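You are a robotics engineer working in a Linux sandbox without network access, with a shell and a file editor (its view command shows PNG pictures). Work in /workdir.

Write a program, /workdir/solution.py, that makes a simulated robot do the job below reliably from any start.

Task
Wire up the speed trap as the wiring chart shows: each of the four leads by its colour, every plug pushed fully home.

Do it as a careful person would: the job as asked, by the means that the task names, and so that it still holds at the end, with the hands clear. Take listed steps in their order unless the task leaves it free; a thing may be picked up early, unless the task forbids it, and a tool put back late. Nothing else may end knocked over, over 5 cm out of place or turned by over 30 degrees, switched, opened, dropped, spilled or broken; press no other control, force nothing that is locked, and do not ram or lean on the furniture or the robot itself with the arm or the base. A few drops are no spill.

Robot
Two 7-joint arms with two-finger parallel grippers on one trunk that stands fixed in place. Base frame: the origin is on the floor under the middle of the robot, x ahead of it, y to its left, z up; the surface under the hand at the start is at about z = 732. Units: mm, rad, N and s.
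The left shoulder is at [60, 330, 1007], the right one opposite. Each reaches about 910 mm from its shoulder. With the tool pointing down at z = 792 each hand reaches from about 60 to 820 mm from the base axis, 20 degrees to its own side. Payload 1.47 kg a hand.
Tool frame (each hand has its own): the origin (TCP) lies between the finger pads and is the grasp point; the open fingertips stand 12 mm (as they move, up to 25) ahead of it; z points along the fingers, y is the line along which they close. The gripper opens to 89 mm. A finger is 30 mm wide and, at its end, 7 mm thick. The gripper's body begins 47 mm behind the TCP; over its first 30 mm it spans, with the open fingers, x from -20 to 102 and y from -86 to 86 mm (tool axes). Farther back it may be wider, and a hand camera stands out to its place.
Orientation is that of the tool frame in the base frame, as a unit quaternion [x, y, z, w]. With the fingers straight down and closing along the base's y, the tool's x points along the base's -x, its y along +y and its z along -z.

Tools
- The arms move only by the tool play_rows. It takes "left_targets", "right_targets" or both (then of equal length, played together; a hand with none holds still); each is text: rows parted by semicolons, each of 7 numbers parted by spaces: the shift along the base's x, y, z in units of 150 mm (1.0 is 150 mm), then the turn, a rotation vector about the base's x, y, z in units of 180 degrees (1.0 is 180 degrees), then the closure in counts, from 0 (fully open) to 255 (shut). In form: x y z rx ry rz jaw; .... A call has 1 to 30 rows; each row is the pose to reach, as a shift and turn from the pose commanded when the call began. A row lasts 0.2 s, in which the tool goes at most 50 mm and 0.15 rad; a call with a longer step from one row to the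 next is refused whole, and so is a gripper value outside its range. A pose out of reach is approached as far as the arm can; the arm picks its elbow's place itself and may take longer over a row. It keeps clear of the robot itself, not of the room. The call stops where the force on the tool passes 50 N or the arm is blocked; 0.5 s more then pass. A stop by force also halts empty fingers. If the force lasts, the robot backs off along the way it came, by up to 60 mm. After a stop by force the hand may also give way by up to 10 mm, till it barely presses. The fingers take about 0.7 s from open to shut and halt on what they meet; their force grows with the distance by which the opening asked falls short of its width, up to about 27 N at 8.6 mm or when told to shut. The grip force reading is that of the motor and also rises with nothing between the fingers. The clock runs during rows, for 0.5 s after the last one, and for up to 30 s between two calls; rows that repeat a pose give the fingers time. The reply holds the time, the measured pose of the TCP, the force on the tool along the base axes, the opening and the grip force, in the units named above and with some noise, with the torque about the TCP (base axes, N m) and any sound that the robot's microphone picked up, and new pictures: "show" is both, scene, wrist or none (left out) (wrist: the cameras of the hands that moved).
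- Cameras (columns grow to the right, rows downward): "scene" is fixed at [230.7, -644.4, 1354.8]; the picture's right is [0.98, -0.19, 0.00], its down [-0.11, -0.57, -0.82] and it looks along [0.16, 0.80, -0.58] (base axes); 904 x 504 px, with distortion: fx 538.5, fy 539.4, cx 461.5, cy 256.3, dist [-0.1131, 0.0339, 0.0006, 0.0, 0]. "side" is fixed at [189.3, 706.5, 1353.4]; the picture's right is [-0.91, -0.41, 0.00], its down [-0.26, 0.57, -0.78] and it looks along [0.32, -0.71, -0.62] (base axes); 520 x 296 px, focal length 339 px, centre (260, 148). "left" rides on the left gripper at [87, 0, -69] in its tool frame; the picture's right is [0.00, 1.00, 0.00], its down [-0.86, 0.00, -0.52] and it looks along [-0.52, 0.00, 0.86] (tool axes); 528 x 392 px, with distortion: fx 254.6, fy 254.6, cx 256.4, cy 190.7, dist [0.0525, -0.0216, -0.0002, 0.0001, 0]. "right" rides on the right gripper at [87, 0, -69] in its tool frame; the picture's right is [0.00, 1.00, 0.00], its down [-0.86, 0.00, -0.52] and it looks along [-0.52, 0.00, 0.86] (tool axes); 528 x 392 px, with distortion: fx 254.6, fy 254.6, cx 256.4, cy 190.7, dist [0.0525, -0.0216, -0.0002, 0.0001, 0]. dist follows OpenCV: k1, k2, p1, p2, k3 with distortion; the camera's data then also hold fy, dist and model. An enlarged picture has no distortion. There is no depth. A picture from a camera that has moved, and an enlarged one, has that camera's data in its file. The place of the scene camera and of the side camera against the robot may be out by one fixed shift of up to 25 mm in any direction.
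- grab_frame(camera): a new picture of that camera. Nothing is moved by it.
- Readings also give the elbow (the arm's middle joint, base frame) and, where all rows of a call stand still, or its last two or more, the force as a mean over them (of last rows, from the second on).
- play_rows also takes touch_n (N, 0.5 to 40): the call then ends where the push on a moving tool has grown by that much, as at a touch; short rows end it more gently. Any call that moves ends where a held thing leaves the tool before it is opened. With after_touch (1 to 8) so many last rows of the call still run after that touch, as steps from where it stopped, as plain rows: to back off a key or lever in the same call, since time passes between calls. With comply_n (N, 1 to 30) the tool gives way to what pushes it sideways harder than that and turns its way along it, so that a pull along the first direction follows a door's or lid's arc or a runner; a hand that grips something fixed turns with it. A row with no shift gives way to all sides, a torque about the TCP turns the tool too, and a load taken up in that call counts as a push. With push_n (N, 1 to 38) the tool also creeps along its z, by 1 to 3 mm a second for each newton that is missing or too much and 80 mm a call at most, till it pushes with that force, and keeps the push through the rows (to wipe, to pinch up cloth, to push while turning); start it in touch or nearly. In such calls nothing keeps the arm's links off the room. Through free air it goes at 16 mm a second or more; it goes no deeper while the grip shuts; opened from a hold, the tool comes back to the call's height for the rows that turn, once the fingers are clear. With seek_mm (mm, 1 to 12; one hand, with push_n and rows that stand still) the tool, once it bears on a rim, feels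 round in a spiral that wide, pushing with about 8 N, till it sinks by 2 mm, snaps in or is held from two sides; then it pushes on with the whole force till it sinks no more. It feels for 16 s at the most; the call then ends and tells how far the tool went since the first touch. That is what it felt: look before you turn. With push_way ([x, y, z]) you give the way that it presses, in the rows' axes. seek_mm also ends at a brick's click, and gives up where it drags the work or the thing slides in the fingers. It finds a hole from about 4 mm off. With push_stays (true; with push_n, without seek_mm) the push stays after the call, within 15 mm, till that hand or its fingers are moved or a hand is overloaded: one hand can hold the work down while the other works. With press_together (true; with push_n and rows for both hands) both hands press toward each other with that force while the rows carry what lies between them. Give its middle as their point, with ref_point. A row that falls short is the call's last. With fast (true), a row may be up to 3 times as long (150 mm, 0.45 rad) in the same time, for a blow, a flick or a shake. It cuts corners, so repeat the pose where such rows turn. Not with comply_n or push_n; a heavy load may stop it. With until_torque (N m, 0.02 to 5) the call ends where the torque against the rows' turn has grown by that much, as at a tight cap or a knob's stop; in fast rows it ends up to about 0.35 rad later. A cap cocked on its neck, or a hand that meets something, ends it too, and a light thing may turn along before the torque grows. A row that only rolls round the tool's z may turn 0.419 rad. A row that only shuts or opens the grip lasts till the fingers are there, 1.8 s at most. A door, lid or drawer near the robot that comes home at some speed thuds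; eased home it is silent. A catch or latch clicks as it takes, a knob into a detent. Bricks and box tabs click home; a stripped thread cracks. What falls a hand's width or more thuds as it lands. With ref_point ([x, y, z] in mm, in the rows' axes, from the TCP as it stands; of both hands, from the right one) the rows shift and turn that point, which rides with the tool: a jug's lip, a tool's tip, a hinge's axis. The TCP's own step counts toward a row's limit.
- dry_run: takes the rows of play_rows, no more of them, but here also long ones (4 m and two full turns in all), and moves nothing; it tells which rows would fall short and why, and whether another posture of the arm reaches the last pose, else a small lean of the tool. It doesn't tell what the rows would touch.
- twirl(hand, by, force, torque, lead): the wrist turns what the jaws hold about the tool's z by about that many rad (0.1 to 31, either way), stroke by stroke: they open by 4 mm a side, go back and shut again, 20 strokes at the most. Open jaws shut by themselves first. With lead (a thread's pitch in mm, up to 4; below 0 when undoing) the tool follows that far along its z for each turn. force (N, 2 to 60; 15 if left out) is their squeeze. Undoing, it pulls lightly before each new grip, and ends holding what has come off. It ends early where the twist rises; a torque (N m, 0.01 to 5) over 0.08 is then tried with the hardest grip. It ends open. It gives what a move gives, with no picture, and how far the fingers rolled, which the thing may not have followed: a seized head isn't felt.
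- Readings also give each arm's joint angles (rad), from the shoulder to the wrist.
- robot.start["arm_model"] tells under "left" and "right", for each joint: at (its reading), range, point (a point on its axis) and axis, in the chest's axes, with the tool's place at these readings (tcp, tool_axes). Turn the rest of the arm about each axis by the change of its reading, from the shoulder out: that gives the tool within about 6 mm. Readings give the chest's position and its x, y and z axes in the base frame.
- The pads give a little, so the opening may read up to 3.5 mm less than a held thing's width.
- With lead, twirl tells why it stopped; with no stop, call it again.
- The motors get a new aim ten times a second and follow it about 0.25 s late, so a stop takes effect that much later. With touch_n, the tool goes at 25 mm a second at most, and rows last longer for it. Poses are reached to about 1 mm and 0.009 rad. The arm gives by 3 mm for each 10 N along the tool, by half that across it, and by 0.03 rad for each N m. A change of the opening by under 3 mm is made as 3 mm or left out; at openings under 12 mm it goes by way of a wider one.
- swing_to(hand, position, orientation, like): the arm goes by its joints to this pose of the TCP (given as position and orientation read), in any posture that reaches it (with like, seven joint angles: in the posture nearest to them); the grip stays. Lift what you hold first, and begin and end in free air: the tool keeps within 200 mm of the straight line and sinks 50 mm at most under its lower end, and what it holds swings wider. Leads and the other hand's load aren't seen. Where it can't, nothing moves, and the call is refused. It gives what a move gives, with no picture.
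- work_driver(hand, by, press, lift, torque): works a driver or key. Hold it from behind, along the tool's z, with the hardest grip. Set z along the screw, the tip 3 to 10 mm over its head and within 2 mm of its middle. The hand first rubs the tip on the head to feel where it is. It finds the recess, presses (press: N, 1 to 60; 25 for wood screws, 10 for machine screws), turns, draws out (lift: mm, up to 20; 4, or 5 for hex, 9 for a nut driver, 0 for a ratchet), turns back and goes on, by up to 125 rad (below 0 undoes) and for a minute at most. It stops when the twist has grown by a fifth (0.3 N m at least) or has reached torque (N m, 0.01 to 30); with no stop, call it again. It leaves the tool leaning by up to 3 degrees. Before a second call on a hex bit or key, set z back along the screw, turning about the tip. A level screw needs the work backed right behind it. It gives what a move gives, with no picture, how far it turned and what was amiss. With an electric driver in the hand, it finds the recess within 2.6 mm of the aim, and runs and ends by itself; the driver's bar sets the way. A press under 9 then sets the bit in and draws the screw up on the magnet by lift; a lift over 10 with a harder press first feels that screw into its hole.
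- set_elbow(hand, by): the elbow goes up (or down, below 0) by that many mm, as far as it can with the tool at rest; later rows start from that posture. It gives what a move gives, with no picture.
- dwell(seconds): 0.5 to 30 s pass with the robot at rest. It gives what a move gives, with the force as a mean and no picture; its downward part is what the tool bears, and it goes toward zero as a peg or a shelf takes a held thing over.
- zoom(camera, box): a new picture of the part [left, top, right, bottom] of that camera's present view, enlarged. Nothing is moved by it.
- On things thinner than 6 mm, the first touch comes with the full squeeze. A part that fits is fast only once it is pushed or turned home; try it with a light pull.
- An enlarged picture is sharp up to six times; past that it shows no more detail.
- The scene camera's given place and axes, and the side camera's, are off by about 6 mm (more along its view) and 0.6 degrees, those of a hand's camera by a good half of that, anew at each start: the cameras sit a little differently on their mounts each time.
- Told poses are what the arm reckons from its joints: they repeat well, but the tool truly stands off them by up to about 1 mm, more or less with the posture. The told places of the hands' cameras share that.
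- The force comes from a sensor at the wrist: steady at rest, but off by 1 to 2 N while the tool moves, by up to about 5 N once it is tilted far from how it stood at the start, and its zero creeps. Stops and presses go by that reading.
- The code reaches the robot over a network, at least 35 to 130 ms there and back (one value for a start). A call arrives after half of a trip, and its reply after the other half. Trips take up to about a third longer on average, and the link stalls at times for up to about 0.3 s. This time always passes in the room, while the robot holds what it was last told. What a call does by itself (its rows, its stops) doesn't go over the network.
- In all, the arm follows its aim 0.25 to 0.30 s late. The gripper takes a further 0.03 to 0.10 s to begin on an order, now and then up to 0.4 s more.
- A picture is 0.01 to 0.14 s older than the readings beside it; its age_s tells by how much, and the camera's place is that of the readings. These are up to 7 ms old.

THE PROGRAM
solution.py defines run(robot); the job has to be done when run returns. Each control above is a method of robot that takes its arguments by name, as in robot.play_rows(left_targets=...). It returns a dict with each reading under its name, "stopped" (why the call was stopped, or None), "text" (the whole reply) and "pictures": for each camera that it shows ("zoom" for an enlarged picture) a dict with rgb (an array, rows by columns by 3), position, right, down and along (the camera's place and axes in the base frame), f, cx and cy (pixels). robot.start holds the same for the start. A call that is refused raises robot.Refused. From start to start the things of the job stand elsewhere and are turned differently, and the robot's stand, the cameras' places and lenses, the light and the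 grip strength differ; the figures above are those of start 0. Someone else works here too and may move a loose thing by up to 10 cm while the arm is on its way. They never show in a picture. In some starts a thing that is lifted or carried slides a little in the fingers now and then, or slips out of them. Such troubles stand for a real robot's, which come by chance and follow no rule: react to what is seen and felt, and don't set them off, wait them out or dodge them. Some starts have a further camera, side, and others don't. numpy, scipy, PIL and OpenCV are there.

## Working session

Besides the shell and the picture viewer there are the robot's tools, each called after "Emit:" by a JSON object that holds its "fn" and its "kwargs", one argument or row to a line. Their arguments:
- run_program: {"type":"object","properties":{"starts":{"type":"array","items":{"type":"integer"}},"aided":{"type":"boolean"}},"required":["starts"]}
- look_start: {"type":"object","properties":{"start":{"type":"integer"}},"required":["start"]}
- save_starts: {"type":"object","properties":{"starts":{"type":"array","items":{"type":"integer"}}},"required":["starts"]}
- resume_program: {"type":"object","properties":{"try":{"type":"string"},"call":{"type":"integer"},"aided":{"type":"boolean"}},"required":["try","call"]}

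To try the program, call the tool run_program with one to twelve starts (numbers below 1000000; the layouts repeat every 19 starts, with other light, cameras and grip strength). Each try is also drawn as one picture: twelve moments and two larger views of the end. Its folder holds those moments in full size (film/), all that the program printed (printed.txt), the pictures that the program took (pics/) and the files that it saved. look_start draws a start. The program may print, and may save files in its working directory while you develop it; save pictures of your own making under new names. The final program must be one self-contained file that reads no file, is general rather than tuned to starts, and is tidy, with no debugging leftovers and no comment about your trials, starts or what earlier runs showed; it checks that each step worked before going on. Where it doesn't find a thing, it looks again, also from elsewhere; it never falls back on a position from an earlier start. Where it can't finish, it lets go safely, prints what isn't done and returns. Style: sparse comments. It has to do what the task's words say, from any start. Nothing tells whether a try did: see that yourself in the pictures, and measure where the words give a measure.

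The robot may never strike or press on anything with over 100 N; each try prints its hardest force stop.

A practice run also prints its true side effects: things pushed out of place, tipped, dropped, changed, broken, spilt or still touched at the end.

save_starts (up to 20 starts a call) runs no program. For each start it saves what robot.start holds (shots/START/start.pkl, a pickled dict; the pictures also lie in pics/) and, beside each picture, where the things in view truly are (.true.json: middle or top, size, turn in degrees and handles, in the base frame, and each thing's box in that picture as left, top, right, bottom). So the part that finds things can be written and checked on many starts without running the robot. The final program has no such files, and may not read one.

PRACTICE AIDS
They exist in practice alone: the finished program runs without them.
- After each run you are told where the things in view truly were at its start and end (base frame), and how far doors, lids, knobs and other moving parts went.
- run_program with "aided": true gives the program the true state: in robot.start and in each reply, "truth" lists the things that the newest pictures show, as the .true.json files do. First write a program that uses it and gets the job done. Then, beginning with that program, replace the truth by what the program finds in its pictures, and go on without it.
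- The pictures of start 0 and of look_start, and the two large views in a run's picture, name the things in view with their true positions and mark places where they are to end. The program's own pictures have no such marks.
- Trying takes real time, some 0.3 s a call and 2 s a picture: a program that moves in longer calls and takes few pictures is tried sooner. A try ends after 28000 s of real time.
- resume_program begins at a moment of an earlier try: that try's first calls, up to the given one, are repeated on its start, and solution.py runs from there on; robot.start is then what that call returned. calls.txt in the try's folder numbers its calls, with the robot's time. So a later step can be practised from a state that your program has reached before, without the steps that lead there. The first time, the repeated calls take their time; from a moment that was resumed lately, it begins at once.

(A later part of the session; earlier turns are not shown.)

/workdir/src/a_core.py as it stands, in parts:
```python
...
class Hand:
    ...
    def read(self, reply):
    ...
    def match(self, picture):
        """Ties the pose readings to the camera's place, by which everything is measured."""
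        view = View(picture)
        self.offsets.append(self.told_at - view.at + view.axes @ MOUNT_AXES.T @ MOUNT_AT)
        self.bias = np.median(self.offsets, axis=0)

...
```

Emit:
{"fn": "run_program", "kwargs": {
  "starts": [35,36,23,22,27,30,29,31,33,19,28,21]
}}

```text
start 35: the program ran to its end; ended at 860 s after 475 calls; force stops 0; side effects: none; picture: runs/019_start35/film.png
truly, at the start (base frame, mm): yellow lead middle [342.0, -181.0, 735.0]; yellow plug middle [332.0, 46.0, 738.0], turned 13.0 degrees; yellow plug middle [352.0, -409.0, 738.0], turned 150.0 degrees; blue lead middle [505.0, -207.0, 735.0]; blue plug middle [539.0, 26.0, 738.0], turned 12.0 degrees; blue plug middle [470.0, -440.0, 738.0], turned 4.0 degrees; red lead middle [507.0, -226.0, 737.0]; red plug middle [493.0, -71.0, 738.0], turned 6.0 degrees; red plug middle [507.0, -382.0, 738.0], turned 176.0 degrees; black lead middle [509.0, -51.0, 735.0]; black plug middle [538.0, 102.0, 738.0], turned 140.0 degrees; black plug middle [480.0, -204.0, 738.0], turned 107.0 degrees
truly, at the end (base frame, mm): yellow lead middle [451.0, -149.0, 749.0]; yellow plug middle [558.0, -28.0, 768.0], turned 84.0 degrees; yellow plug middle [558.0, -268.0, 768.0], turned -89.0 degrees; blue lead middle [454.0, -210.0, 748.0]; blue plug middle [558.0, -70.0, 768.0], turned -94.0 degrees; blue plug middle [558.0, -348.0, 768.0], turned 101.0 degrees; red lead middle [473.0, -154.0, 756.0]; red plug middle [556.0, -112.0, 768.0], turned 90.0 degrees; red plug middle [556.0, -193.0, 769.0], turned 91.0 degrees; black lead middle [472.0, 93.0, 754.0]; black plug middle [556.0, 130.0, 768.0], turned -101.0 degrees; black plug middle [555.0, 56.0, 769.0], turned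 -78.0 degrees; new coil middle [460.0, -550.0, 755.0], turned -82.0 degrees; scrap tray middle [600.0, -550.0, 746.0], turned -90.0 degrees
Trying again: the cable is caught.
All four leads are plugged in.

start 36: the program ran to its end; ended at 955 s after 545 calls; force stops 0; side effects: none; picture: runs/019_start36/film.png
truly, at the start (base frame, mm): yellow lead middle [225.0, -1.0, 735.0]; yellow plug middle [223.0, 227.0, 738.0], turned 7.0 degrees; yellow plug middle [227.0, -229.0, 738.0], turned 22.0 degrees; blue lead middle [421.0, -55.0, 735.0]; blue plug middle [444.0, 180.0, 738.0], turned 1.0 degrees; blue plug middle [405.0, -290.0, 738.0], turned -1.0 degrees; red lead middle [397.0, -153.0, 738.0]; red plug middle [459.0, -10.0, 738.0], turned 160.0 degrees; red plug middle [339.0, -297.0, 738.0], turned -22.0 degrees; black lead middle [404.0, 52.0, 736.0]; black plug middle [363.0, 202.0, 738.0], turned 12.0 degrees; black plug middle [459.0, -94.0, 738.0], turned -147.0 degrees; new coil middle [360.0, -450.0, 755.0], turned -82.0 degrees; wiring chart middle [786.0, -12.0, 923.0], turned -88.0 degrees; scrap tray middle [500.0, -450.0, 746.0], turned -90.0 degrees
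truly, at the end (base frame, mm): yellow lead middle [350.0, -48.0, 749.0]; yellow plug middle [458.0, 72.0, 768.0], turned -76.0 degrees; yellow plug middle [458.0, -168.0, 768.0], turned -93.0 degrees; blue lead middle [353.0, -108.0, 747.0]; blue plug middle [458.0, 30.0, 768.0], turned -93.0 degrees; blue plug middle [458.0, -248.0, 768.0], turned -91.0 degrees; red lead middle [372.0, -54.0, 760.0]; red plug middle [456.0, -12.0, 767.0], turned 91.0 degrees; red plug middle [456.0, -93.0, 769.0], turned 92.0 degrees; black lead middle [372.0, 198.0, 750.0]; black plug middle [455.0, 230.0, 768.0], turned -96.0 degrees; black plug middle [455.0, 156.0, 767.0], turned -96.0 degrees; new coil middle [360.0, -450.0, 755.0], turned -82.0 degrees; scrap tray middle [500.0, -450.0, 746.0], turned -90.0 degrees; clamp nut middle [464.0, -670.0, 804.0], turned -90.0 degrees; clamp bridge middle [510.0, -670.0, 802.0], turned -90.0 degrees
Trying again: the plug didn't go home.
All four leads are plugged in.

start 23: the program ran to its end; ended at 806 s after 477 calls; force stops 0; side effects: none; picture: runs/019_start23/film.png
truly, at the start (base frame, mm): yellow lead middle [235.0, 2.0, 735.0]; yellow plug middle [244.0, 229.0, 738.0], turned 4.0 degrees; yellow plug middle [226.0, -226.0, 738.0], turned 17.0 degrees; blue lead middle [325.0, -62.0, 735.0]; blue plug middle [281.0, 169.0, 738.0], turned 27.0 degrees; blue plug middle [372.0, -293.0, 738.0], turned 8.0 degrees; red lead middle [353.0, -50.0, 736.0]; red plug middle [346.0, 102.0, 738.0], turned 18.0 degrees; red plug middle [327.0, -202.0, 738.0], turned 176.0 degrees; black lead middle [405.0, 51.0, 735.0]; black plug middle [387.0, 206.0, 738.0], turned 159.0 degrees; black plug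 middle [423.0, -103.0, 738.0], turned 33.0 degrees; new coil middle [360.0, -400.0, 755.0], turned -82.0 degrees
truly, at the end (base frame, mm): yellow lead middle [350.0, 0.0, 749.0]; yellow plug middle [458.0, 122.0, 768.0], turned -103.0 degrees; yellow plug middle [458.0, -118.0, 768.0], turned 93.0 degrees; blue lead middle [354.0, -59.0, 748.0]; blue plug middle [458.0, 80.0, 768.0], turned 95.0 degrees; blue plug middle [458.0, -198.0, 768.0], turned 91.0 degrees; red lead middle [372.0, 1.0, 753.0]; red plug middle [455.0, 38.0, 768.0], turned -95.0 degrees; red plug middle [456.0, -43.0, 768.0], turned -91.0 degrees; black lead middle [372.0, 248.0, 756.0]; black plug middle [455.0, 280.0, 769.0], turned 106.0 degrees; black plug middle [455.0, 206.0, 769.0], turned -76.0 degrees; new coil middle [360.0, -400.0, 755.0], turned -82.0 degrees; clamp nut middle [464.0, -620.0, 804.0], turned -90.0 degrees; scrap tray middle [500.0, -400.0, 746.0], turned -90.0 degrees; clamp bridge middle [510.0, -620.0, 802.0], turned -90.0 degrees
Trying again: the cable is caught.
Trying again: the cable is caught.
Trying again: the cable is caught.
All four leads are plugged in.

start 22: the program ran to its end; ended at 886 s after 497 calls; force stops 0; side effects: none; picture: runs/019_start22/film.png
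truly, at the start (base frame, mm): yellow lead middle [260.0, -110.0, 735.0]; yellow plug middle [262.0, 118.0, 738.0], turned 6.0 degrees; yellow plug middle [257.0, -338.0, 738.0], turned 18.0 degrees; blue lead middle [391.0, -88.0, 735.0]; blue plug middle [413.0, 147.0, 738.0], turned 163.0 degrees; blue plug middle [366.0, -323.0, 738.0], turned 6.0 degrees; red lead middle [402.0, -119.0, 737.0]; red plug middle [368.0, 33.0, 738.0], turned 12.0 degrees; red plug middle [427.0, -273.0, 738.0], turned -175.0 degrees; black lead middle [345.0, 4.0, 735.0]; black plug middle [309.0, 155.0, 738.0], turned -176.0 degrees; black plug middle [363.0, -150.0, 738.0], turned 8.0 degrees; wiring chart middle [784.0, -60.0, 923.0], turned -90.0 degrees; new coil middle [360.0, -500.0, 755.0], turned -82.0 degrees
truly, at the end (base frame, mm): yellow lead middle [351.0, -98.0, 752.0]; yellow plug middle [458.0, 22.0, 768.0], turned 89.0 degrees; yellow plug middle [458.0, -218.0, 768.0], turned -101.0 degrees; blue lead middle [353.0, -159.0, 748.0]; blue plug middle [458.0, -20.0, 768.0], turned -99.0 degrees; blue plug middle [458.0, -298.0, 768.0], turned -81.0 degrees; red lead middle [373.0, -98.0, 755.0]; red plug middle [456.0, -62.0, 768.0], turned -95.0 degrees; red plug middle [456.0, -143.0, 769.0], turned -86.0 degrees; black lead middle [372.0, 148.0, 755.0]; black plug middle [455.0, 180.0, 768.0], turned 97.0 degrees; black plug middle [456.0, 106.0, 768.0], turned -85.0 degrees; new coil middle [360.0, -500.0, 755.0], turned -82.0 degrees; scrap tray middle [500.0, -500.0, 746.0], turned -90.0 degrees; clamp nut middle [464.0, -720.0, 804.0], turned -90.0 degrees; clamp bridge middle [510.0, -720.0, 802.0], turned -90.0 degrees
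Trying again: the plug didn't go home.
All four leads are plugged in.

start 27: the program ran to its end; ended at 741 s after 419 calls; force stops 0; side effects: none; picture: runs/019_start27/film.png
truly, at the start (base frame, mm): yellow lead middle [284.0, 12.0, 735.0]; yellow plug middle [298.0, 240.0, 738.0], turned 3.0 degrees; yellow plug middle [271.0, -216.0, 738.0], turned 16.0 degrees; blue lead middle [390.0, 54.0, 735.0]; blue plug middle [351.0, 287.0, 738.0], turned 15.0 degrees; blue plug middle [429.0, -179.0, 738.0], turned 180.0 degrees; red lead middle [335.0, 50.0, 735.0]; red plug middle [323.0, 204.0, 738.0], turned -167.0 degrees; red plug middle [316.0, -103.0, 738.0], turned -7.0 degrees; black lead middle [488.0, 99.0, 735.0]; black plug middle [480.0, 255.0, 738.0], turned 156.0 degrees; black plug middle [495.0, -57.0, 738.0], turned 29.0 degrees; new coil middle [410.0, -400.0, 755.0], turned -82.0 degrees; scrap tray middle [550.0, -400.0, 746.0], turned -90.0 degrees; wiring chart middle [833.0, 30.0, 923.0], turned -89.0 degrees
truly, at the end (base frame, mm): yellow lead middle [401.0, 1.0, 749.0]; yellow plug middle [508.0, 122.0, 768.0], turned -94.0 degrees; yellow plug middle [508.0, -118.0, 768.0], turned -92.0 degrees; blue lead middle [403.0, -60.0, 747.0]; blue plug middle [508.0, 80.0, 768.0], turned -136.0 degrees; blue plug middle [508.0, -198.0, 768.0], turned 173.0 degrees; red lead middle [422.0, 1.0, 757.0]; red plug middle [506.0, 38.0, 769.0], turned -100.0 degrees; red plug middle [506.0, -43.0, 768.0], turned 68.0 degrees; black lead middle [421.0, 235.0, 763.0]; black plug middle [506.0, 280.0, 769.0], turned -77.0 degrees; black plug middle [506.0, 206.0, 769.0], turned 97.0 degrees; new coil middle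 [410.0, -400.0, 755.0], turned -82.0 degrees; clamp nut middle [514.0, -620.0, 804.0], turned -90.0 degrees; scrap tray middle [550.0, -400.0, 746.0], turned -90.0 degrees; clamp bridge middle [560.0, -620.0, 802.0], turned -90.0 degrees
Trying again: the cable is caught.
All four leads are plugged in.

start 30: the program ran to its end; ended at 761 s after 459 calls; force stops 0; side effects: none; picture: runs/019_start30/film.png
truly, at the start (base frame, mm): yellow lead middle [414.0, 40.0, 736.0]; yellow plug middle [390.0, 266.0, 738.0], turned 5.0 degrees; yellow plug middle [434.0, -186.0, 738.0], turned -176.0 degrees; blue lead middle [333.0, 63.0, 735.0]; blue plug middle [348.0, 298.0, 738.0], turned 2.0 degrees; blue plug middle [318.0, -173.0, 738.0], turned 4.0 degrees; red lead middle [414.0, 18.0, 735.0]; red plug middle [460.0, 165.0, 738.0], turned 168.0 degrees; red plug middle [370.0, -131.0, 738.0], turned 6.0 degrees; black lead middle [482.0, 147.0, 735.0]; black plug middle [446.0, 299.0, 738.0], turned -178.0 degrees; black plug middle [492.0, -9.0, 738.0], turned 15.0 degrees
truly, at the end (base frame, mm): yellow lead middle [408.0, 15.0, 749.0]; yellow plug middle [508.0, 122.0, 768.0], turned -107.0 degrees; yellow plug middle [508.0, -118.0, 768.0], turned -93.0 degrees; blue lead middle [403.0, -60.0, 748.0]; blue plug middle [508.0, 80.0, 768.0], turned -93.0 degrees; blue plug middle [508.0, -198.0, 768.0], turned 143.0 degrees; red lead middle [423.0, 2.0, 753.0]; red plug middle [506.0, 38.0, 768.0], turned -90.0 degrees; red plug middle [505.0, -43.0, 768.0], turned -81.0 degrees; black lead middle [419.0, 244.0, 759.0]; black plug middle [506.0, 280.0, 768.0], turned -125.0 degrees; black plug middle [506.0, 206.0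, 768.0], turned -85.0 degrees; new coil middle [410.0, -400.0, 755.0], turned -82.0 degrees; clamp nut middle [514.0, -620.0, 804.0], turned -90.0 degrees; scrap tray middle [550.0, -400.0, 746.0], turned -90.0 degrees; clamp bridge middle [560.0, -620.0, 802.0], turned -90.0 degrees
Trying again: the cable is caught.
Trying again: the cable is caught.
Trying again: the cable is caught.
All four leads are plugged in.

start 29: the program ran to its end; ended at 826 s after 464 calls; force stops 0; side effects: none; picture: runs/019_start29/film.png
truly, at the start (base frame, mm): yellow lead middle [345.0, -73.0, 735.0]; yellow plug middle [356.0, 155.0, 738.0], turned 6.0 degrees; yellow plug middle [334.0, -301.0, 738.0], turned 17.0 degrees; blue lead middle [275.0, -72.0, 735.0]; blue plug middle [292.0, 163.0, 738.0], turned 4.0 degrees; blue plug middle [258.0, -308.0, 738.0], turned 13.0 degrees; red lead middle [422.0, -20.0, 735.0]; red plug middle [430.0, 135.0, 738.0], turned 172.0 degrees; red plug middle [413.0, -176.0, 738.0], turned 98.0 degrees; black lead middle [396.0, 85.0, 735.0]; black plug middle [386.0, 240.0, 738.0], turned 157.0 degrees; black plug middle [407.0, -71.0, 738.0], turned 28.0 degrees; new coil middle [360.0, -450.0, 755.0], turned -82.0 degrees; scrap tray middle [500.0, -450.0, 746.0], turned -90.0 degrees; wiring chart middle [780.0, -6.0, 923.0], turned -90.0 degrees
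truly, at the end (base frame, mm): yellow lead middle [351.0, -56.0, 747.0]; yellow plug middle [458.0, -168.0, 768.0], turned -93.0 degrees; blue lead middle [354.0, -105.0, 749.0]; blue plug middle [458.0, 30.0, 768.0], turned -89.0 degrees; blue plug middle [458.0, -248.0, 768.0], turned -96.0 degrees; red lead middle [372.0, -47.0, 755.0]; red plug middle [456.0, -11.0, 768.0], turned -94.0 degrees; black lead middle [372.0, 197.0, 756.0]; black plug middle [455.0, 230.0, 769.0], turned -110.0 degrees; black plug middle [456.0, 156.0, 769.0], turned -83.0 degrees; new coil middle [360.0, -450.0, 755.0], turned -82.0 degrees; scrap tray middle [500.0, -450.0, 746.0], turned -90.0 degrees; clamp nut middle [464.0, -670.0, 804.0], turned -90.0 degrees; clamp bridge middle [510.0, -670.0, 802.0], turned -90.0 degrees; burnt coil middle [510.0, -670.0, 765.0], turned -90.0 degrees; clamp nut middle [556.0, -670.0, 804.0], turned -90.0 degrees
Trying again: the cable is caught.
Trying again: the cable is caught.
All four leads are plugged in.

start 31: the program ran to its end; ended at 761 s after 451 calls; force stops 0; side effects: none; picture: runs/019_start31/film.png
truly, at the start (base frame, mm): yellow lead middle [261.0, -46.0, 735.0]; yellow plug middle [263.0, 181.0, 738.0], turned 6.0 degrees; yellow plug middle [259.0, -275.0, 738.0], turned 18.0 degrees; blue lead middle [304.0, -170.0, 735.0]; blue plug middle [303.0, 66.0, 738.0], turned 6.0 degrees; blue plug middle [304.0, -406.0, 738.0], turned 7.0 degrees; red lead middle [416.0, -222.0, 735.0]; red plug middle [428.0, -67.0, 738.0], turned 175.0 degrees; red plug middle [405.0, -377.0, 738.0], turned 11.0 degrees; black lead middle [383.0, -36.0, 735.0]; black plug middle [369.0, 119.0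, 738.0], turned 156.0 degrees; black plug middle [397.0, -191.0, 738.0], turned 54.0 degrees; new coil middle [360.0, -500.0, 755.0], turned -82.0 degrees; wiring chart middle [791.0, -50.0, 923.0], turned -89.0 degrees
truly, at the end (base frame, mm): yellow lead middle [351.0, -97.0, 751.0]; yellow plug middle [458.0, -218.0, 768.0], turned -88.0 degrees; blue lead middle [353.0, -162.0, 748.0]; blue plug middle [458.0, -20.0, 768.0], turned -89.0 degrees; blue plug middle [458.0, -298.0, 768.0], turned -145.0 degrees; red lead middle [372.0, -109.0, 760.0]; red plug middle [456.0, -61.0, 768.0], turned -90.0 degrees; red plug middle [456.0, -143.0, 768.0], turned 95.0 degrees; black lead middle [372.0, 147.0, 756.0]; black plug middle [455.0, 180.0, 769.0], turned -117.0 degrees; black plug middle [456.0, 106.0, 769.0], turned -84.0 degrees; new coil middle [360.0, -500.0, 755.0], turned -82.0 degrees; scrap tray middle [500.0, -500.0, 746.0], turned -90.0 degrees; clamp nut middle [464.0, -720.0, 804.0], turned -90.0 degrees; clamp bridge middle [510.0, -720.0, 802.0], turned -90.0 degrees; burnt coil middle [510.0, -720.0, 765.0], turned -90.0 degrees
All four leads are plugged in.

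start 33: the program ran to its end; ended at 878 s after 517 calls; force stops 0; side effects: none; picture: runs/019_start33/film.png
truly, at the start (base frame, mm): yellow lead middle [238.0, 73.0, 735.0]; yellow plug middle [223.0, 300.0, 738.0], turned 10.0 degrees; yellow plug middle [253.0, -155.0, 738.0], turned 23.0 degrees; blue lead middle [336.0, 24.0, 735.0]; blue plug middle [301.0, 257.0, 738.0], turned 14.0 degrees; blue plug middle [372.0, -210.0, 738.0], turned 15.0 degrees; red lead middle [389.0, -73.0, 735.0]; red plug middle [335.0, 73.0, 738.0], turned -165.0 degrees; red plug middle [442.0, -219.0, 738.0], turned 118.0 degrees; black lead middle [406.0, 64.0, 735.0]; black plug middle [385.0, 218.0, 738.0], turned 161.0 degrees; black plug middle [427.0, -90.0, 738.0], turned 32.0 degrees; new coil middle [360.0, -400.0, 755.0], turned -82.0 degrees
truly, at the end (base frame, mm): yellow lead middle [351.0, 1.0, 749.0]; yellow plug middle [458.0, 122.0, 768.0], turned -90.0 degrees; yellow plug middle [458.0, -118.0, 768.0], turned -93.0 degrees; blue lead middle [353.0, -59.0, 747.0]; blue plug middle [458.0, 80.0, 768.0], turned -83.0 degrees; blue plug middle [458.0, -198.0, 768.0], turned 91.0 degrees; red lead middle [371.0, -1.0, 757.0]; red plug middle [455.0, 38.0, 769.0], turned -105.0 degrees; red plug middle [456.0, -43.0, 768.0], turned -88.0 degrees; black lead middle [374.0, 254.0, 752.0]; black plug middle [456.0, 280.0, 768.0], turned 90.0 degrees; black plug middle [455.0, 206.0, 769.0], turned -73.0 degrees; new coil middle [360.0, -400.0, 755.0], turned -82.0 degrees; clamp nut middle [464.0, -620.0, 804.0], turned -90.0 degrees; scrap tray middle [500.0, -400.0, 746.0], turned -90.0 degrees; clamp bridge middle [510.0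, -620.0, 802.0], turned -90.0 degrees
Trying again: the plug didn't go home.
Trying again: the plug didn't go home.
All four leads are plugged in.

start 19: the program ran to its end; ended at 756 s after 449 calls; force stops 0; side effects: none; picture: runs/019_start19/film.png
truly, at the start (base frame, mm): yellow lead middle [226.0, 54.0, 735.0]; yellow plug middle [222.0, 282.0, 738.0], turned 8.0 degrees; yellow plug middle [231.0, -174.0, 738.0], turned 20.0 degrees; blue lead middle [354.0, 22.0, 735.0]; blue plug middle [330.0, 257.0, 738.0], turned 11.0 degrees; blue plug middle [378.0, -213.0, 738.0], turned 12.0 degrees; red lead middle [324.0, 23.0, 735.0]; red plug middle [318.0, 178.0, 738.0], turned 177.0 degrees; red plug middle [331.0, -133.0, 738.0], turned 107.0 degrees; black lead middle [414.0, 101.0, 735.0]; black plug middle [434.0, 255.0, 738.0], turned 145.0 degrees; black plug middle [393.0, -54.0, 738.0], turned 19.0 degrees; wiring chart middle [784.0, 40.0, 923.0], turned -90.0 degrees
truly, at the end (base frame, mm): yellow lead middle [350.0, 1.0, 749.0]; yellow plug middle [458.0, 122.0, 768.0], turned -94.0 degrees; yellow plug middle [458.0, -118.0, 768.0], turned 92.0 degrees; blue lead middle [353.0, -58.0, 748.0]; blue plug middle [458.0, 80.0, 768.0], turned -109.0 degrees; blue plug middle [458.0, -198.0, 768.0], turned -91.0 degrees; red lead middle [372.0, 2.0, 753.0]; red plug middle [456.0, 38.0, 768.0], turned -95.0 degrees; red plug middle [456.0, -43.0, 767.0], turned -139.0 degrees; black lead middle [371.0, 235.0, 763.0]; black plug middle [455.0, 280.0, 768.0], turned -77.0 degrees; black plug middle [455.0, 206.0, 769.0], turned 95.0 degrees; new coil middle [360.0, -400.0, 755.0], turned -82.0 degrees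; clamp nut middle [464.0, -620.0, 804.0], turned -90.0 degrees; scrap tray middle [500.0, -400.0, 746.0], turned -90.0 degrees; clamp bridge middle [510.0, -620.0, 802.0], turned -90.0 degrees
Trying again: the cable is caught.
Trying again: the cable is caught.
All four leads are plugged in.

start 28: the program ran to its end; ended at 1099 s after 595 calls; force stops 0; side effects: none; picture: runs/019_start28/film.png
truly, at the start (base frame, mm): yellow lead middle [364.0, -123.0, 735.0]; yellow plug middle [394.0, 99.0, 738.0], turned 176.0 degrees; yellow plug middle [331.0, -347.0, 738.0], turned -13.0 degrees; blue lead middle [365.0, -63.0, 735.0]; blue plug middle [316.0, 167.0, 738.0], turned 15.0 degrees; blue plug middle [415.0, -294.0, 738.0], turned 162.0 degrees; red lead middle [363.0, -94.0, 736.0]; red plug middle [444.0, 37.0, 738.0], turned 150.0 degrees; red plug middle [320.0, -239.0, 738.0], turned 0.0 degrees; black lead middle [413.0, 23.0, 736.0]; black plug middle [438.0, 177.0, 738.0], turned -10.0 degrees; black plug middle [403.0, -132.0, 738.0], turned 178.0 degrees; new coil middle [360.0, -450.0, 755.0], turned -82.0 degrees; scrap tray middle [500.0, -450.0, 746.0], turned -90.0 degrees; wiring chart middle [782.0, -14.0, 923.0], turned -89.0 degrees
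truly, at the end (base frame, mm): yellow lead middle [351.0, -52.0, 748.0]; yellow plug middle [458.0, 72.0, 768.0], turned -98.0 degrees; yellow plug middle [458.0, -168.0, 768.0], turned 92.0 degrees; blue lead middle [353.0, -106.0, 748.0]; blue plug middle [458.0, 30.0, 768.0], turned -95.0 degrees; blue plug middle [458.0, -248.0, 768.0], turned -93.0 degrees; red lead middle [373.0, -59.0, 756.0]; red plug middle [456.0, -12.0, 768.0], turned -90.0 degrees; red plug middle [456.0, -93.0, 768.0], turned -87.0 degrees; black lead middle [372.0, 181.0, 761.0]; black plug middle [456.0, 230.0, 768.0], turned -90.0 degrees; black plug middle [455.0, 156.0, 769.0], turned -103.0 degrees; new coil middle [360.0, -450.0, 755.0], turned -82.0 degrees; scrap tray middle [500.0, -450.0, 746.0], turned -90.0 degrees; clamp nut middle [464.0, -670.0, 804.0], turned -90.0 degrees; clamp bridge middle [510.0, -670.0, 802.0], turned -90.0 degrees
Trying again: the plug didn't go home.
Trying again: the cable is caught.
Trying again: the cable is caught.
Trying again: the cable is caught.
Trying again: the cable is caught.
All four leads are plugged in.

start 21: the program ran to its end; ended at 793 s after 453 calls; force stops 0; side effects: none; picture: runs/019_start21/film.png
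truly, at the start (base frame, mm): yellow lead middle [417.0, -201.0, 734.0]; yellow plug middle [460.0, 23.0, 738.0], turned 172.0 degrees; yellow plug middle [376.0, -426.0, 736.0], turned -5.0 degrees; blue lead middle [395.0, -182.0, 736.0]; blue plug middle [381.0, 54.0, 738.0], turned 5.0 degrees; blue plug middle [413.0, -418.0, 737.0], turned -149.0 degrees; red lead middle [406.0, -193.0, 736.0]; red plug middle [343.0, -53.0, 738.0], turned 30.0 degrees; red plug middle [445.0, -343.0, 738.0], turned -171.0 degrees; black lead middle [384.0, -10.0, 735.0]; black plug middle [333.0, 136.0, 738.0], turned 180.0 degrees; black plug middle [435.0, -158.0, 738.0], turned 12.0 degrees
truly, at the end (base frame, mm): yellow lead middle [404.0, -162.0, 747.0]; yellow plug middle [508.0, -28.0, 768.0], turned -97.0 degrees; yellow plug middle [508.0, -268.0, 768.0], turned 94.0 degrees; blue lead middle [404.0, -200.0, 748.0]; blue plug middle [508.0, -70.0, 768.0], turned -92.0 degrees; blue plug middle [508.0, -348.0, 768.0], turned 90.0 degrees; red lead middle [422.0, -148.0, 756.0]; red plug middle [506.0, -112.0, 769.0], turned -102.0 degrees; red plug middle [506.0, -193.0, 768.0], turned 88.0 degrees; black lead middle [423.0, 88.0, 750.0]; black plug middle [505.0, 130.0, 768.0], turned 159.0 degrees; black plug middle [506.0, 56.0, 768.0], turned -94.0 degrees; new coil middle [410.0, -550.0, 755.0], turned -82.0 degrees; scrap tray middle [550.0, -550.0, 746.0], turned -90.0 degrees; clamp nut middle [514.0, -770.0, 804.0], turned -90.0 degrees
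All four leads are plugged in.
```

```bash
cd /workdir; for s in 35 36 23 22 27 30 29 31 33 19 28 21; do echo -n "$s: "; grep "^  seat" runs/019_start$s/log.txt | sed -E 's/np.float64//g; s/.*\[\(([-0-9.]+)\), \(([-0-9.]+)\)\].*/\1/' | tr '\n' ' '; echo; done; for s in 35 23 27 30 29 19 28; do echo == $s; grep -E "^(SLIDE|LIFT|PLUG|TROUBLE)|as much as" runs/019_start$s/log.txt | grep -B3 "cable is caught" | grep -v "^--" | cut -c1-135 | sed -E 's/stopped in.*//' | grep -v "^TROUBLE"; done | head -70
```

```text
35: -0.1 -0.1 0.1 0.4 -0.7 -0.7 -1.2 -1.4 
36: -0.1 0.2 -0.0 0.2 0.1 -0.1 -0.1 -0.1 
23: -0.4 -0.5 -0.3 -0.2 -0.3 -0.4 -0.4 -0.1 
22: 0.1 -0.1 0.2 0.4 0.3 0.2 0.8 0.9 
27: -0.4 -0.4 -0.5 -0.3 -0.1 -0.3 -0.6 -0.7 
30: -0.8 -0.6 -0.4 -0.2 -0.3 -0.6 0.1 -0.1 
29: -0.3 -0.4 -0.3 -0.2 0.0 -0.2 -0.2 -0.2 
31: 0.0 -0.2 -0.1 0.1 -0.6 -0.9 -0.1 -0.1 
33: 0.1 0.1 0.3 0.4 -0.1 -0.2 0.1 0.3 
19: -0.6 -0.7 -0.5 -0.4 -0.0 -0.2 0.2 0.1 
28: -0.4 -0.3 -0.2 0.1 -0.4 -0.4 -0.2 -0.3 
21: -0.2 -0.2 -0.4 -0.3 -0.0 0.2 0.4 0.0 
== 35
SLIDE timer POWER left 4 0 [-154.   20.   28.] [[20.0, 20.0, 0.0]]
    l [-154.4   20.4   22. ] off [-0.4 -0.3  6. ] 0.006 w 0.0 22.6 F [-0.19982315  0.30011782  1.2       ] j7 -2.307 
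    l [-134.6   40.2   28. ] off [-0.3 -2.1  0.2] 0.002 w 0.0 22.5 F [-0.29988207  0.20017678  1.2       ] j7 -2.368 
== 23
SLIDE timer POWER left 11 0 [-99.  10.  28.] [[29.0, 50.0, 0.0]]
    l [-99.3  10.   22. ] off [1.  0.7 5.8] 0.007 w 0.0 22.8 F [ 0.09996279 -0.3000124   0.9       ] j7 -2.534 
    l [-70.3  60.2  27.8] off [ -5.6 -10.6   0. ] 0.005 w 0.0 22.8 F [-0.60011161 -0.89992558  1.6       ] j7 -2.684 
SLIDE trap GATE A left 8 0 [-242. -309.   28.] [[56.0, 15.0, 0.0]]
    l [-242.  -308.9   22. ] off [-0.1 -0.6  5.9] 0.004 w 0.0 22.8 F [6.20074134e-05 4.99999996e-01 8.00000000e-01] j7 -1.667 stopped i
    l [-186.  -293.8   27.9] off [-47.3 -14.6  -0.1] 0.005 w 0.0 22.3 F [3.72044480e-05 2.99999998e-01 1.50000000e+00] j7 -1.686 stoppe
SLIDE timer START left 6 0 [-221.   63.   28.] [[41.0, -11.0, 0.0]]
    l [-221.5   63.1   22. ] off [ 0.6 -0.4  5.6] 0.008 w 0.0 22.2 F [-4.99999996e-01  6.20074134e-05  1.10000000e+00] j7 -2.615 stoppe
    l [-180.9   52.2   27.6] off [-37.6  10.3  -0.1] 0.009 w 0.0 22.5 F [-1.09991318  0.70013641  2.5       ] j7 -2.616 
== 27
SLIDE timer STOP left 4 0 [-158.   41.   28.] [[-7.0, -27.0, 0.0]]
    l [-157.8   40.8   22. ] off [ 0.3 -0.2  5.4] 0.007 w 0.0 22.6 F [-0.10014166  0.09985814  0.7       ] j7 -2.651 
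    l [-165.    13.8   27.4] off [3.2 9.8 0.1] 0.007 w 0.0 22.7 F [0.19929098 0.50028303 0.9       ] j7 -2.621 
== 30
SLIDE timer POWER left 30 0 [-64. -60.  28.] [[-86.0, 24.0, 0.0], [-65.0, 37.0, 0.0]]
    l [-63.5 -60.   22. ] off [ 0.4 -0.4  5.6] 0.004 w 0.0 22.5 F [-0.19960905  0.20039019  1.5       ] j7 -2.553 
    l [-128.5  -22.5   27.2] off [-19.6 -12.8   0. ] 0.007 w 0.0 22.6 F [-0.60097529 -0.49882733  2.3       ] j7 -2.468 
SLIDE timer START left 11 0 [-132.   71.   28.] [[-19.0, -72.0, 0.0]]
    l [-132.    71.1   22. ] off [0.6 0.3 5.4] 0.004 w 0.0 22.5 F [ 0.09980452 -0.1001951   0.6       ] j7 -2.74 
    l [-151.4   -1.3   27.4] off [19.2 69.2 -0.1] 0.008 w 0.0 22.5 F [0.30019471 0.09941395 1.        ] j7 -2.721 
SLIDE timer START left 14 0 [-132.   52.   28.] [[-0.0, -75.0, 0.0]]
    l [-132.1   52.2   22. ] off [ 0.5 -0.1  5.3] 0.006 w 0.0 22.4 F [-0.29941357  0.30058529  0.9       ] j7 -2.695 
    l [-132.1  -22.8   27.3] off [ 1.2 59.9  0. ] 0.006 w 0.0 22.6 F [-0.09980452  0.1001951   1.2       ] j7 -2.651 
== 29
SLIDE timer COIL left 15 0 [-69.   9.  28.] [[-25.0, -92.0, 0.0]]
    l [-68.6   9.1  22. ] off [ 0.3 -0.4  5.7] 0.008 w 0.0 20.3 F [ 9.99999988e-02 -1.53939285e-05  1.00000000e+00] j7 -2.489 stopped i
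    l [-93.1 -82.7  27.7] off [15.1 55.6  0. ] 0.005 w 0.0 20.5 F [-0.09993842  0.40001539  0.7       ] j7 -2.41 
SLIDE timer START left 8 0 [-112.   63.   28.] [[-29.0, -50.0, 0.0]]
    l [-112.    62.9   22. ] off [ 0.3 -0.2  5.8] 0.003 w 0.0 23.0 F [1.53939285e-05 9.99999988e-02 1.10000000e+00] j7 -2.538 stopped i
    l [-141.    12.6   27.8] off [ 8.1 13.6 -0.2] 0.002 w 0.0 22.2 F [1.53939285e-05 9.99999988e-02 1.20000000e+00] j7 -2.405 stopped i
== 19
SLIDE timer POWER left 4 0 [-108.  -44.   28.] [[20.0, 20.0, 0.0]]
    l [-108.   -44.1   22. ] off [ 0.1 -0.5  5.8] 0.005 w 0.0 13.7 F [ 9.99999829e-02 -5.83998403e-05  6.00000000e-01] j7 -2.478 stoppe
    l [-88.2 -24.3  27.8] off [-8.1 -8.7  0.2] 0.005 w 0.0 13.9 F [-0.6003503 -0.5996495  1.8      ] j7 -2.52 
SLIDE timer STOP left 6 0 [-136.   45.   28.] [[-30.0, -30.0, 0.0]]
    l [-136.    44.9   22. ] off [ 0.2 -0.8  6.1] 0.003 w 0.0 18.8 F [-0.29976635  0.40017513  1.        ] j7 -2.597 
    l [-165.7   15.2   28.1] off [ 9.4  8.1 -0.1] 0.007 w 0.0 18.3 F [4.08798882e-04 6.99999881e-01 1.30000000e+00] j7 -2.496 stopped i
== 28
SLIDE timer COIL left 17 0 [-53. -27.  28.] [[-28.0, 0.0, 0.0]]
    l [-53.2 -27.5  22. ] off [ 0.  -0.4  9.5] 0.004 w 0.0 19.7 F [0.  0.  0.1] j7 -2.47 
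    l [-81.2 -27.5  31.5] off [12.2 -0.4 -3.4] 0.006 w 0.0 20.1 F [-0.29998588  0.10004235  0.4       ] j7 -2.447 
SLIDE timer COIL left 19 0 [-68. -24.  28.] [[-11.0, -11.0, 0.0]]
    l [-67.7 -23.8  22. ] off [-0.2  0.2  8.7] 0.003 w 0.0 20.0 F [ 0.39998588 -0.10005646 -0.3       ] j7 -2.414 
    l [-78.3 -34.4  30.7] off [ 5.4  3.7 -2.8] 0.005 w 0.0 20.7 F [ 0.19998588 -0.10002823  0.9       ] j7 -2.384 
SLIDE timer START left 6 0 [-115.   42.   28.] [[-0.0, -42.0, 0.0]]
    l [-114.5   42.3   22. ] off [-0.1  0.3  6. ] 0.007 w 0.0 20.2 F [-0.19992942  0.50002823  1.2       ] j7 -2.515 
    l [-114.5    0.3   28. ] off [ 0.8 37.6 -0.2] 0.007 w 0.0 20.2 F [1.12928666e-04 7.99999992e-01 1.60000000e+00] j7 -2.503 stopped i
SLIDE timer START left 7 0 [-116.   29.   28.] [[20.0, -20.0, 0.0]]
    l [-116.2   29.2   22. ] off [ 0.5 -0.   5.8] 0.007 w 0.0 20.4 F [-0.39994353  0.40005646  1.        ] j7 -2.45 
    l [-96.4   9.4  27.8] off [-14.   13.9   0.3] 0.007 w 0.0 19.8 F [-0.2999153   0.60004234  1.        ] j7 -2.447 
```

```bash
cd /workdir && for s in 36 22 33 28; do echo == $s; python3 - <<EOF
import re
L=open('runs/019_start$s/log.txt').read().split('\n')
for i,l in enumerate(L):
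    if "didn't go home" in l:
        j=max(k for k in range(i) if L[k].startswith('PLUG'))
        print(' | '.join(re.sub(r'\s+',' ',x.strip()) for x in L[j:i] if re.match(r'PLUG|  (close|touch|contact|pushed)|     F|saved.*held',x)))
EOF
done
```

```text
== 36
PLUG timer POWER right | close [-0.4 1.8 2.6] [-101. -65.1 9.3] [ 0.39 -0.92 -0.03] 1.25 | touch -0.0 [-0.1 -0.2 -0.6] | saved d008_held | contact [-7.8 0.2 0.3] | pushed [-3.3 -0.6 1.7] 0.06 | F [-4.5 -1.2 1.2] [-3.2 -0.6 1.7] | F [-6.2 -1.4 1.3] [-3.2 -0.6 1.8] | F [-9.8 -3.4 2.8] [-3.1 -0.6 1.9] | F [-13. -4. 3.6] [-3. -0.6 2. ] | F [-14.5 -3.4 2.7] [-2.9 -0.6 2.1] | F [-15.9 -2.4 2.4] [-2.9 -0.8 2.3] | F [-18.4 -2.4 2.2] [-2.8 -0.8 2.4] | F [-19.8 -2.7 2.5] [-2.6 -0.8 2.5] | F [-22.1 -3.8 3.5] [-1.6 -0.7 2.3] | F [-22.6 -1.3 1.9] [-1.5 -0.8 2.3] | F [-24.1 -2.2 2.2] [-0.4 -0.7 2.3] | F [-24.4 -0.6 0.6] [ 0.7 -0.7 2.3] | F [-25. -1.4 1.1] [ 2.8 -0.9 2.3] | F [-25.9 -0.8 1.3] [ 3.8 -0.7 2.1] | F [-27.4 -1.5 0. ] [ 5.6 -0.8 1.9] | pushed [ 5.6 -0.8 1.9] [-27. -1. 0.]
== 22
PLUG timer POWER right | close [ 0.3 -0.6 -0.6] [-120.5 -89.6 5.9] [ 0.07 -1. 0. ] 1.16 | touch -0.0 [-0.1 0.2 -0.4] | saved d007_held | contact [-8.8 -0.8 -0.5] | pushed [-3.6 -0.3 1.2] 0.09 | F [-4.3 -1.4 1.2] [-3.6 -0.2 1.3] | F [-7.7 -2.6 2.4] [-3.5 -0.2 1.4] | F [-9.4 -2.7 2.8] [-3.4 -0.2 1.4] | F [-12. -3.2 2.5] [-3.1 -0.4 1.3] | F [-13.8 -2. 2.4] [-2.9 -0.6 1.4] | F [-15.5 -1.9 2.7] [-2.7 -0.6 1.4] | F [-18.1 -2.7 2.5] [-2.2 -0.7 1.5] | F [-19.9 -2.8 2.7] [-2. -0.7 1.6] | F [-22.6 -1.8 1.7] [-1.8 -0.8 1.7] | F [-24.2 -1.7 1.8] [-1.7 -0.5 1.9] | F [-26.7 -2.6 2.5] [-1.2 -0.5 1.8] | pushed [-1.2 -0.5 1.8] [-27. -3. 2.]
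== 33
PLUG battery OUT left | close [-0.3 0.3 -0.8] [-86.1 97.2 5.9] [-0.13 0.99 -0.01] 1.12 | touch 0.2 [ 0.9 -0.3 -0.2] | saved d004_held | contact [-9.2 -0.1 0.2] | pushed [-4.2 -0.7 2.2] 0.07 | F [-6.6 0.6 2.5] [-4.2 -0.7 2.3] | F [-10.5 -0.4 4.3] [-4.1 -0.6 2.4] | F [-11.7 0.2 3.6] [-4. -0.7 2.5] | F [-14.5 -0.5 5.1] [-3.7 -0.6 2.6] | F [-17.7 -0.4 5.4] [-3.4 -0.6 2.8] | F [-19.5 0.5 4.4] [-3.1 -0.6 3. ] | F [-22.7 -0.5 4.2] [-2.9 -0.6 3.1] | F [-25.7 -0.1 5.4] [-2.1 -0.5 2.7] | F [-26.5 -0.4 4.6] [-1.7 -0.5 2.6] | pushed [-1.7 -0.5 2.6] [-27. -0. 5.]
PLUG timer COIL left | close [-0.3 0.3 -0.4] [-105.4 -42.7 5.8] [-0. 1. -0.03] 1.0 | touch 0.0 [ 0.9 0.5 -0.3] | saved d014_held | contact [-8.5 -0.4 0.1] | pushed [-3.3 0.8 2.7] 0.09 | F [-5.4 1.7 2.1] [-3.2 0.8 2.8] | F [-8.3 1.2 3.2] [-3.2 0.8 2.9] | F [-10.2 0.4 2.4] [-3.1 0.9 3. ] | F [-14.4 2.2 4.9] [-2.9 0.8 3.1] | F [-16.3 1.1 4.1] [-2.8 0.9 3.2] | F [-19.1 0.6 4.6] [-2.5 0.8 3.3] | F [-20.9 1.5 4. ] [-2.3 0.8 3.4] | F [-23.1 1. 2.7] [-2.2 0.8 3.5] | F [-26.4 2.1 4.1] [-1.9 0.8 3.3] | pushed [-1.9 0.8 3.3] [-26. 2. 4.]
== 28
PLUG trap COIL right | close [-0.5 -0.8 0.9] [-150.1 -309.4 6.8] [-0.21 -0.98 -0.06] 0.99 | touch 0.1 [-0.1 0.4 -0.4] | saved d012_held | contact [-9.3 0.1 0.2] | pushed [-5.4 -0.9 2.4] 0.02 | F [-10.9 5.6 6.3] [-5.2 -0.8 2.5] | F [-13.3 4.2 7.9] [-4.6 -0.7 2.6] | F [-15.5 3.4 7.3] [-4.4 -0.7 2.7] | F [-18.5 1.9 7.4] [-4.1 -0.6 2.8] | F [-20.7 0.9 7.4] [-3.9 -0.4 2.7] | F [-23.1 1.1 6.6] [-3.5 -0.4 2.7] | F [-24.3 0.4 5.9] [-3.4 -0.3 3.1] | F [-26.1 0.7 4.1] [-2.2 -0.2 2.6] | pushed [-2.2 -0.2 2.6] [-26. 1. 4.]
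```

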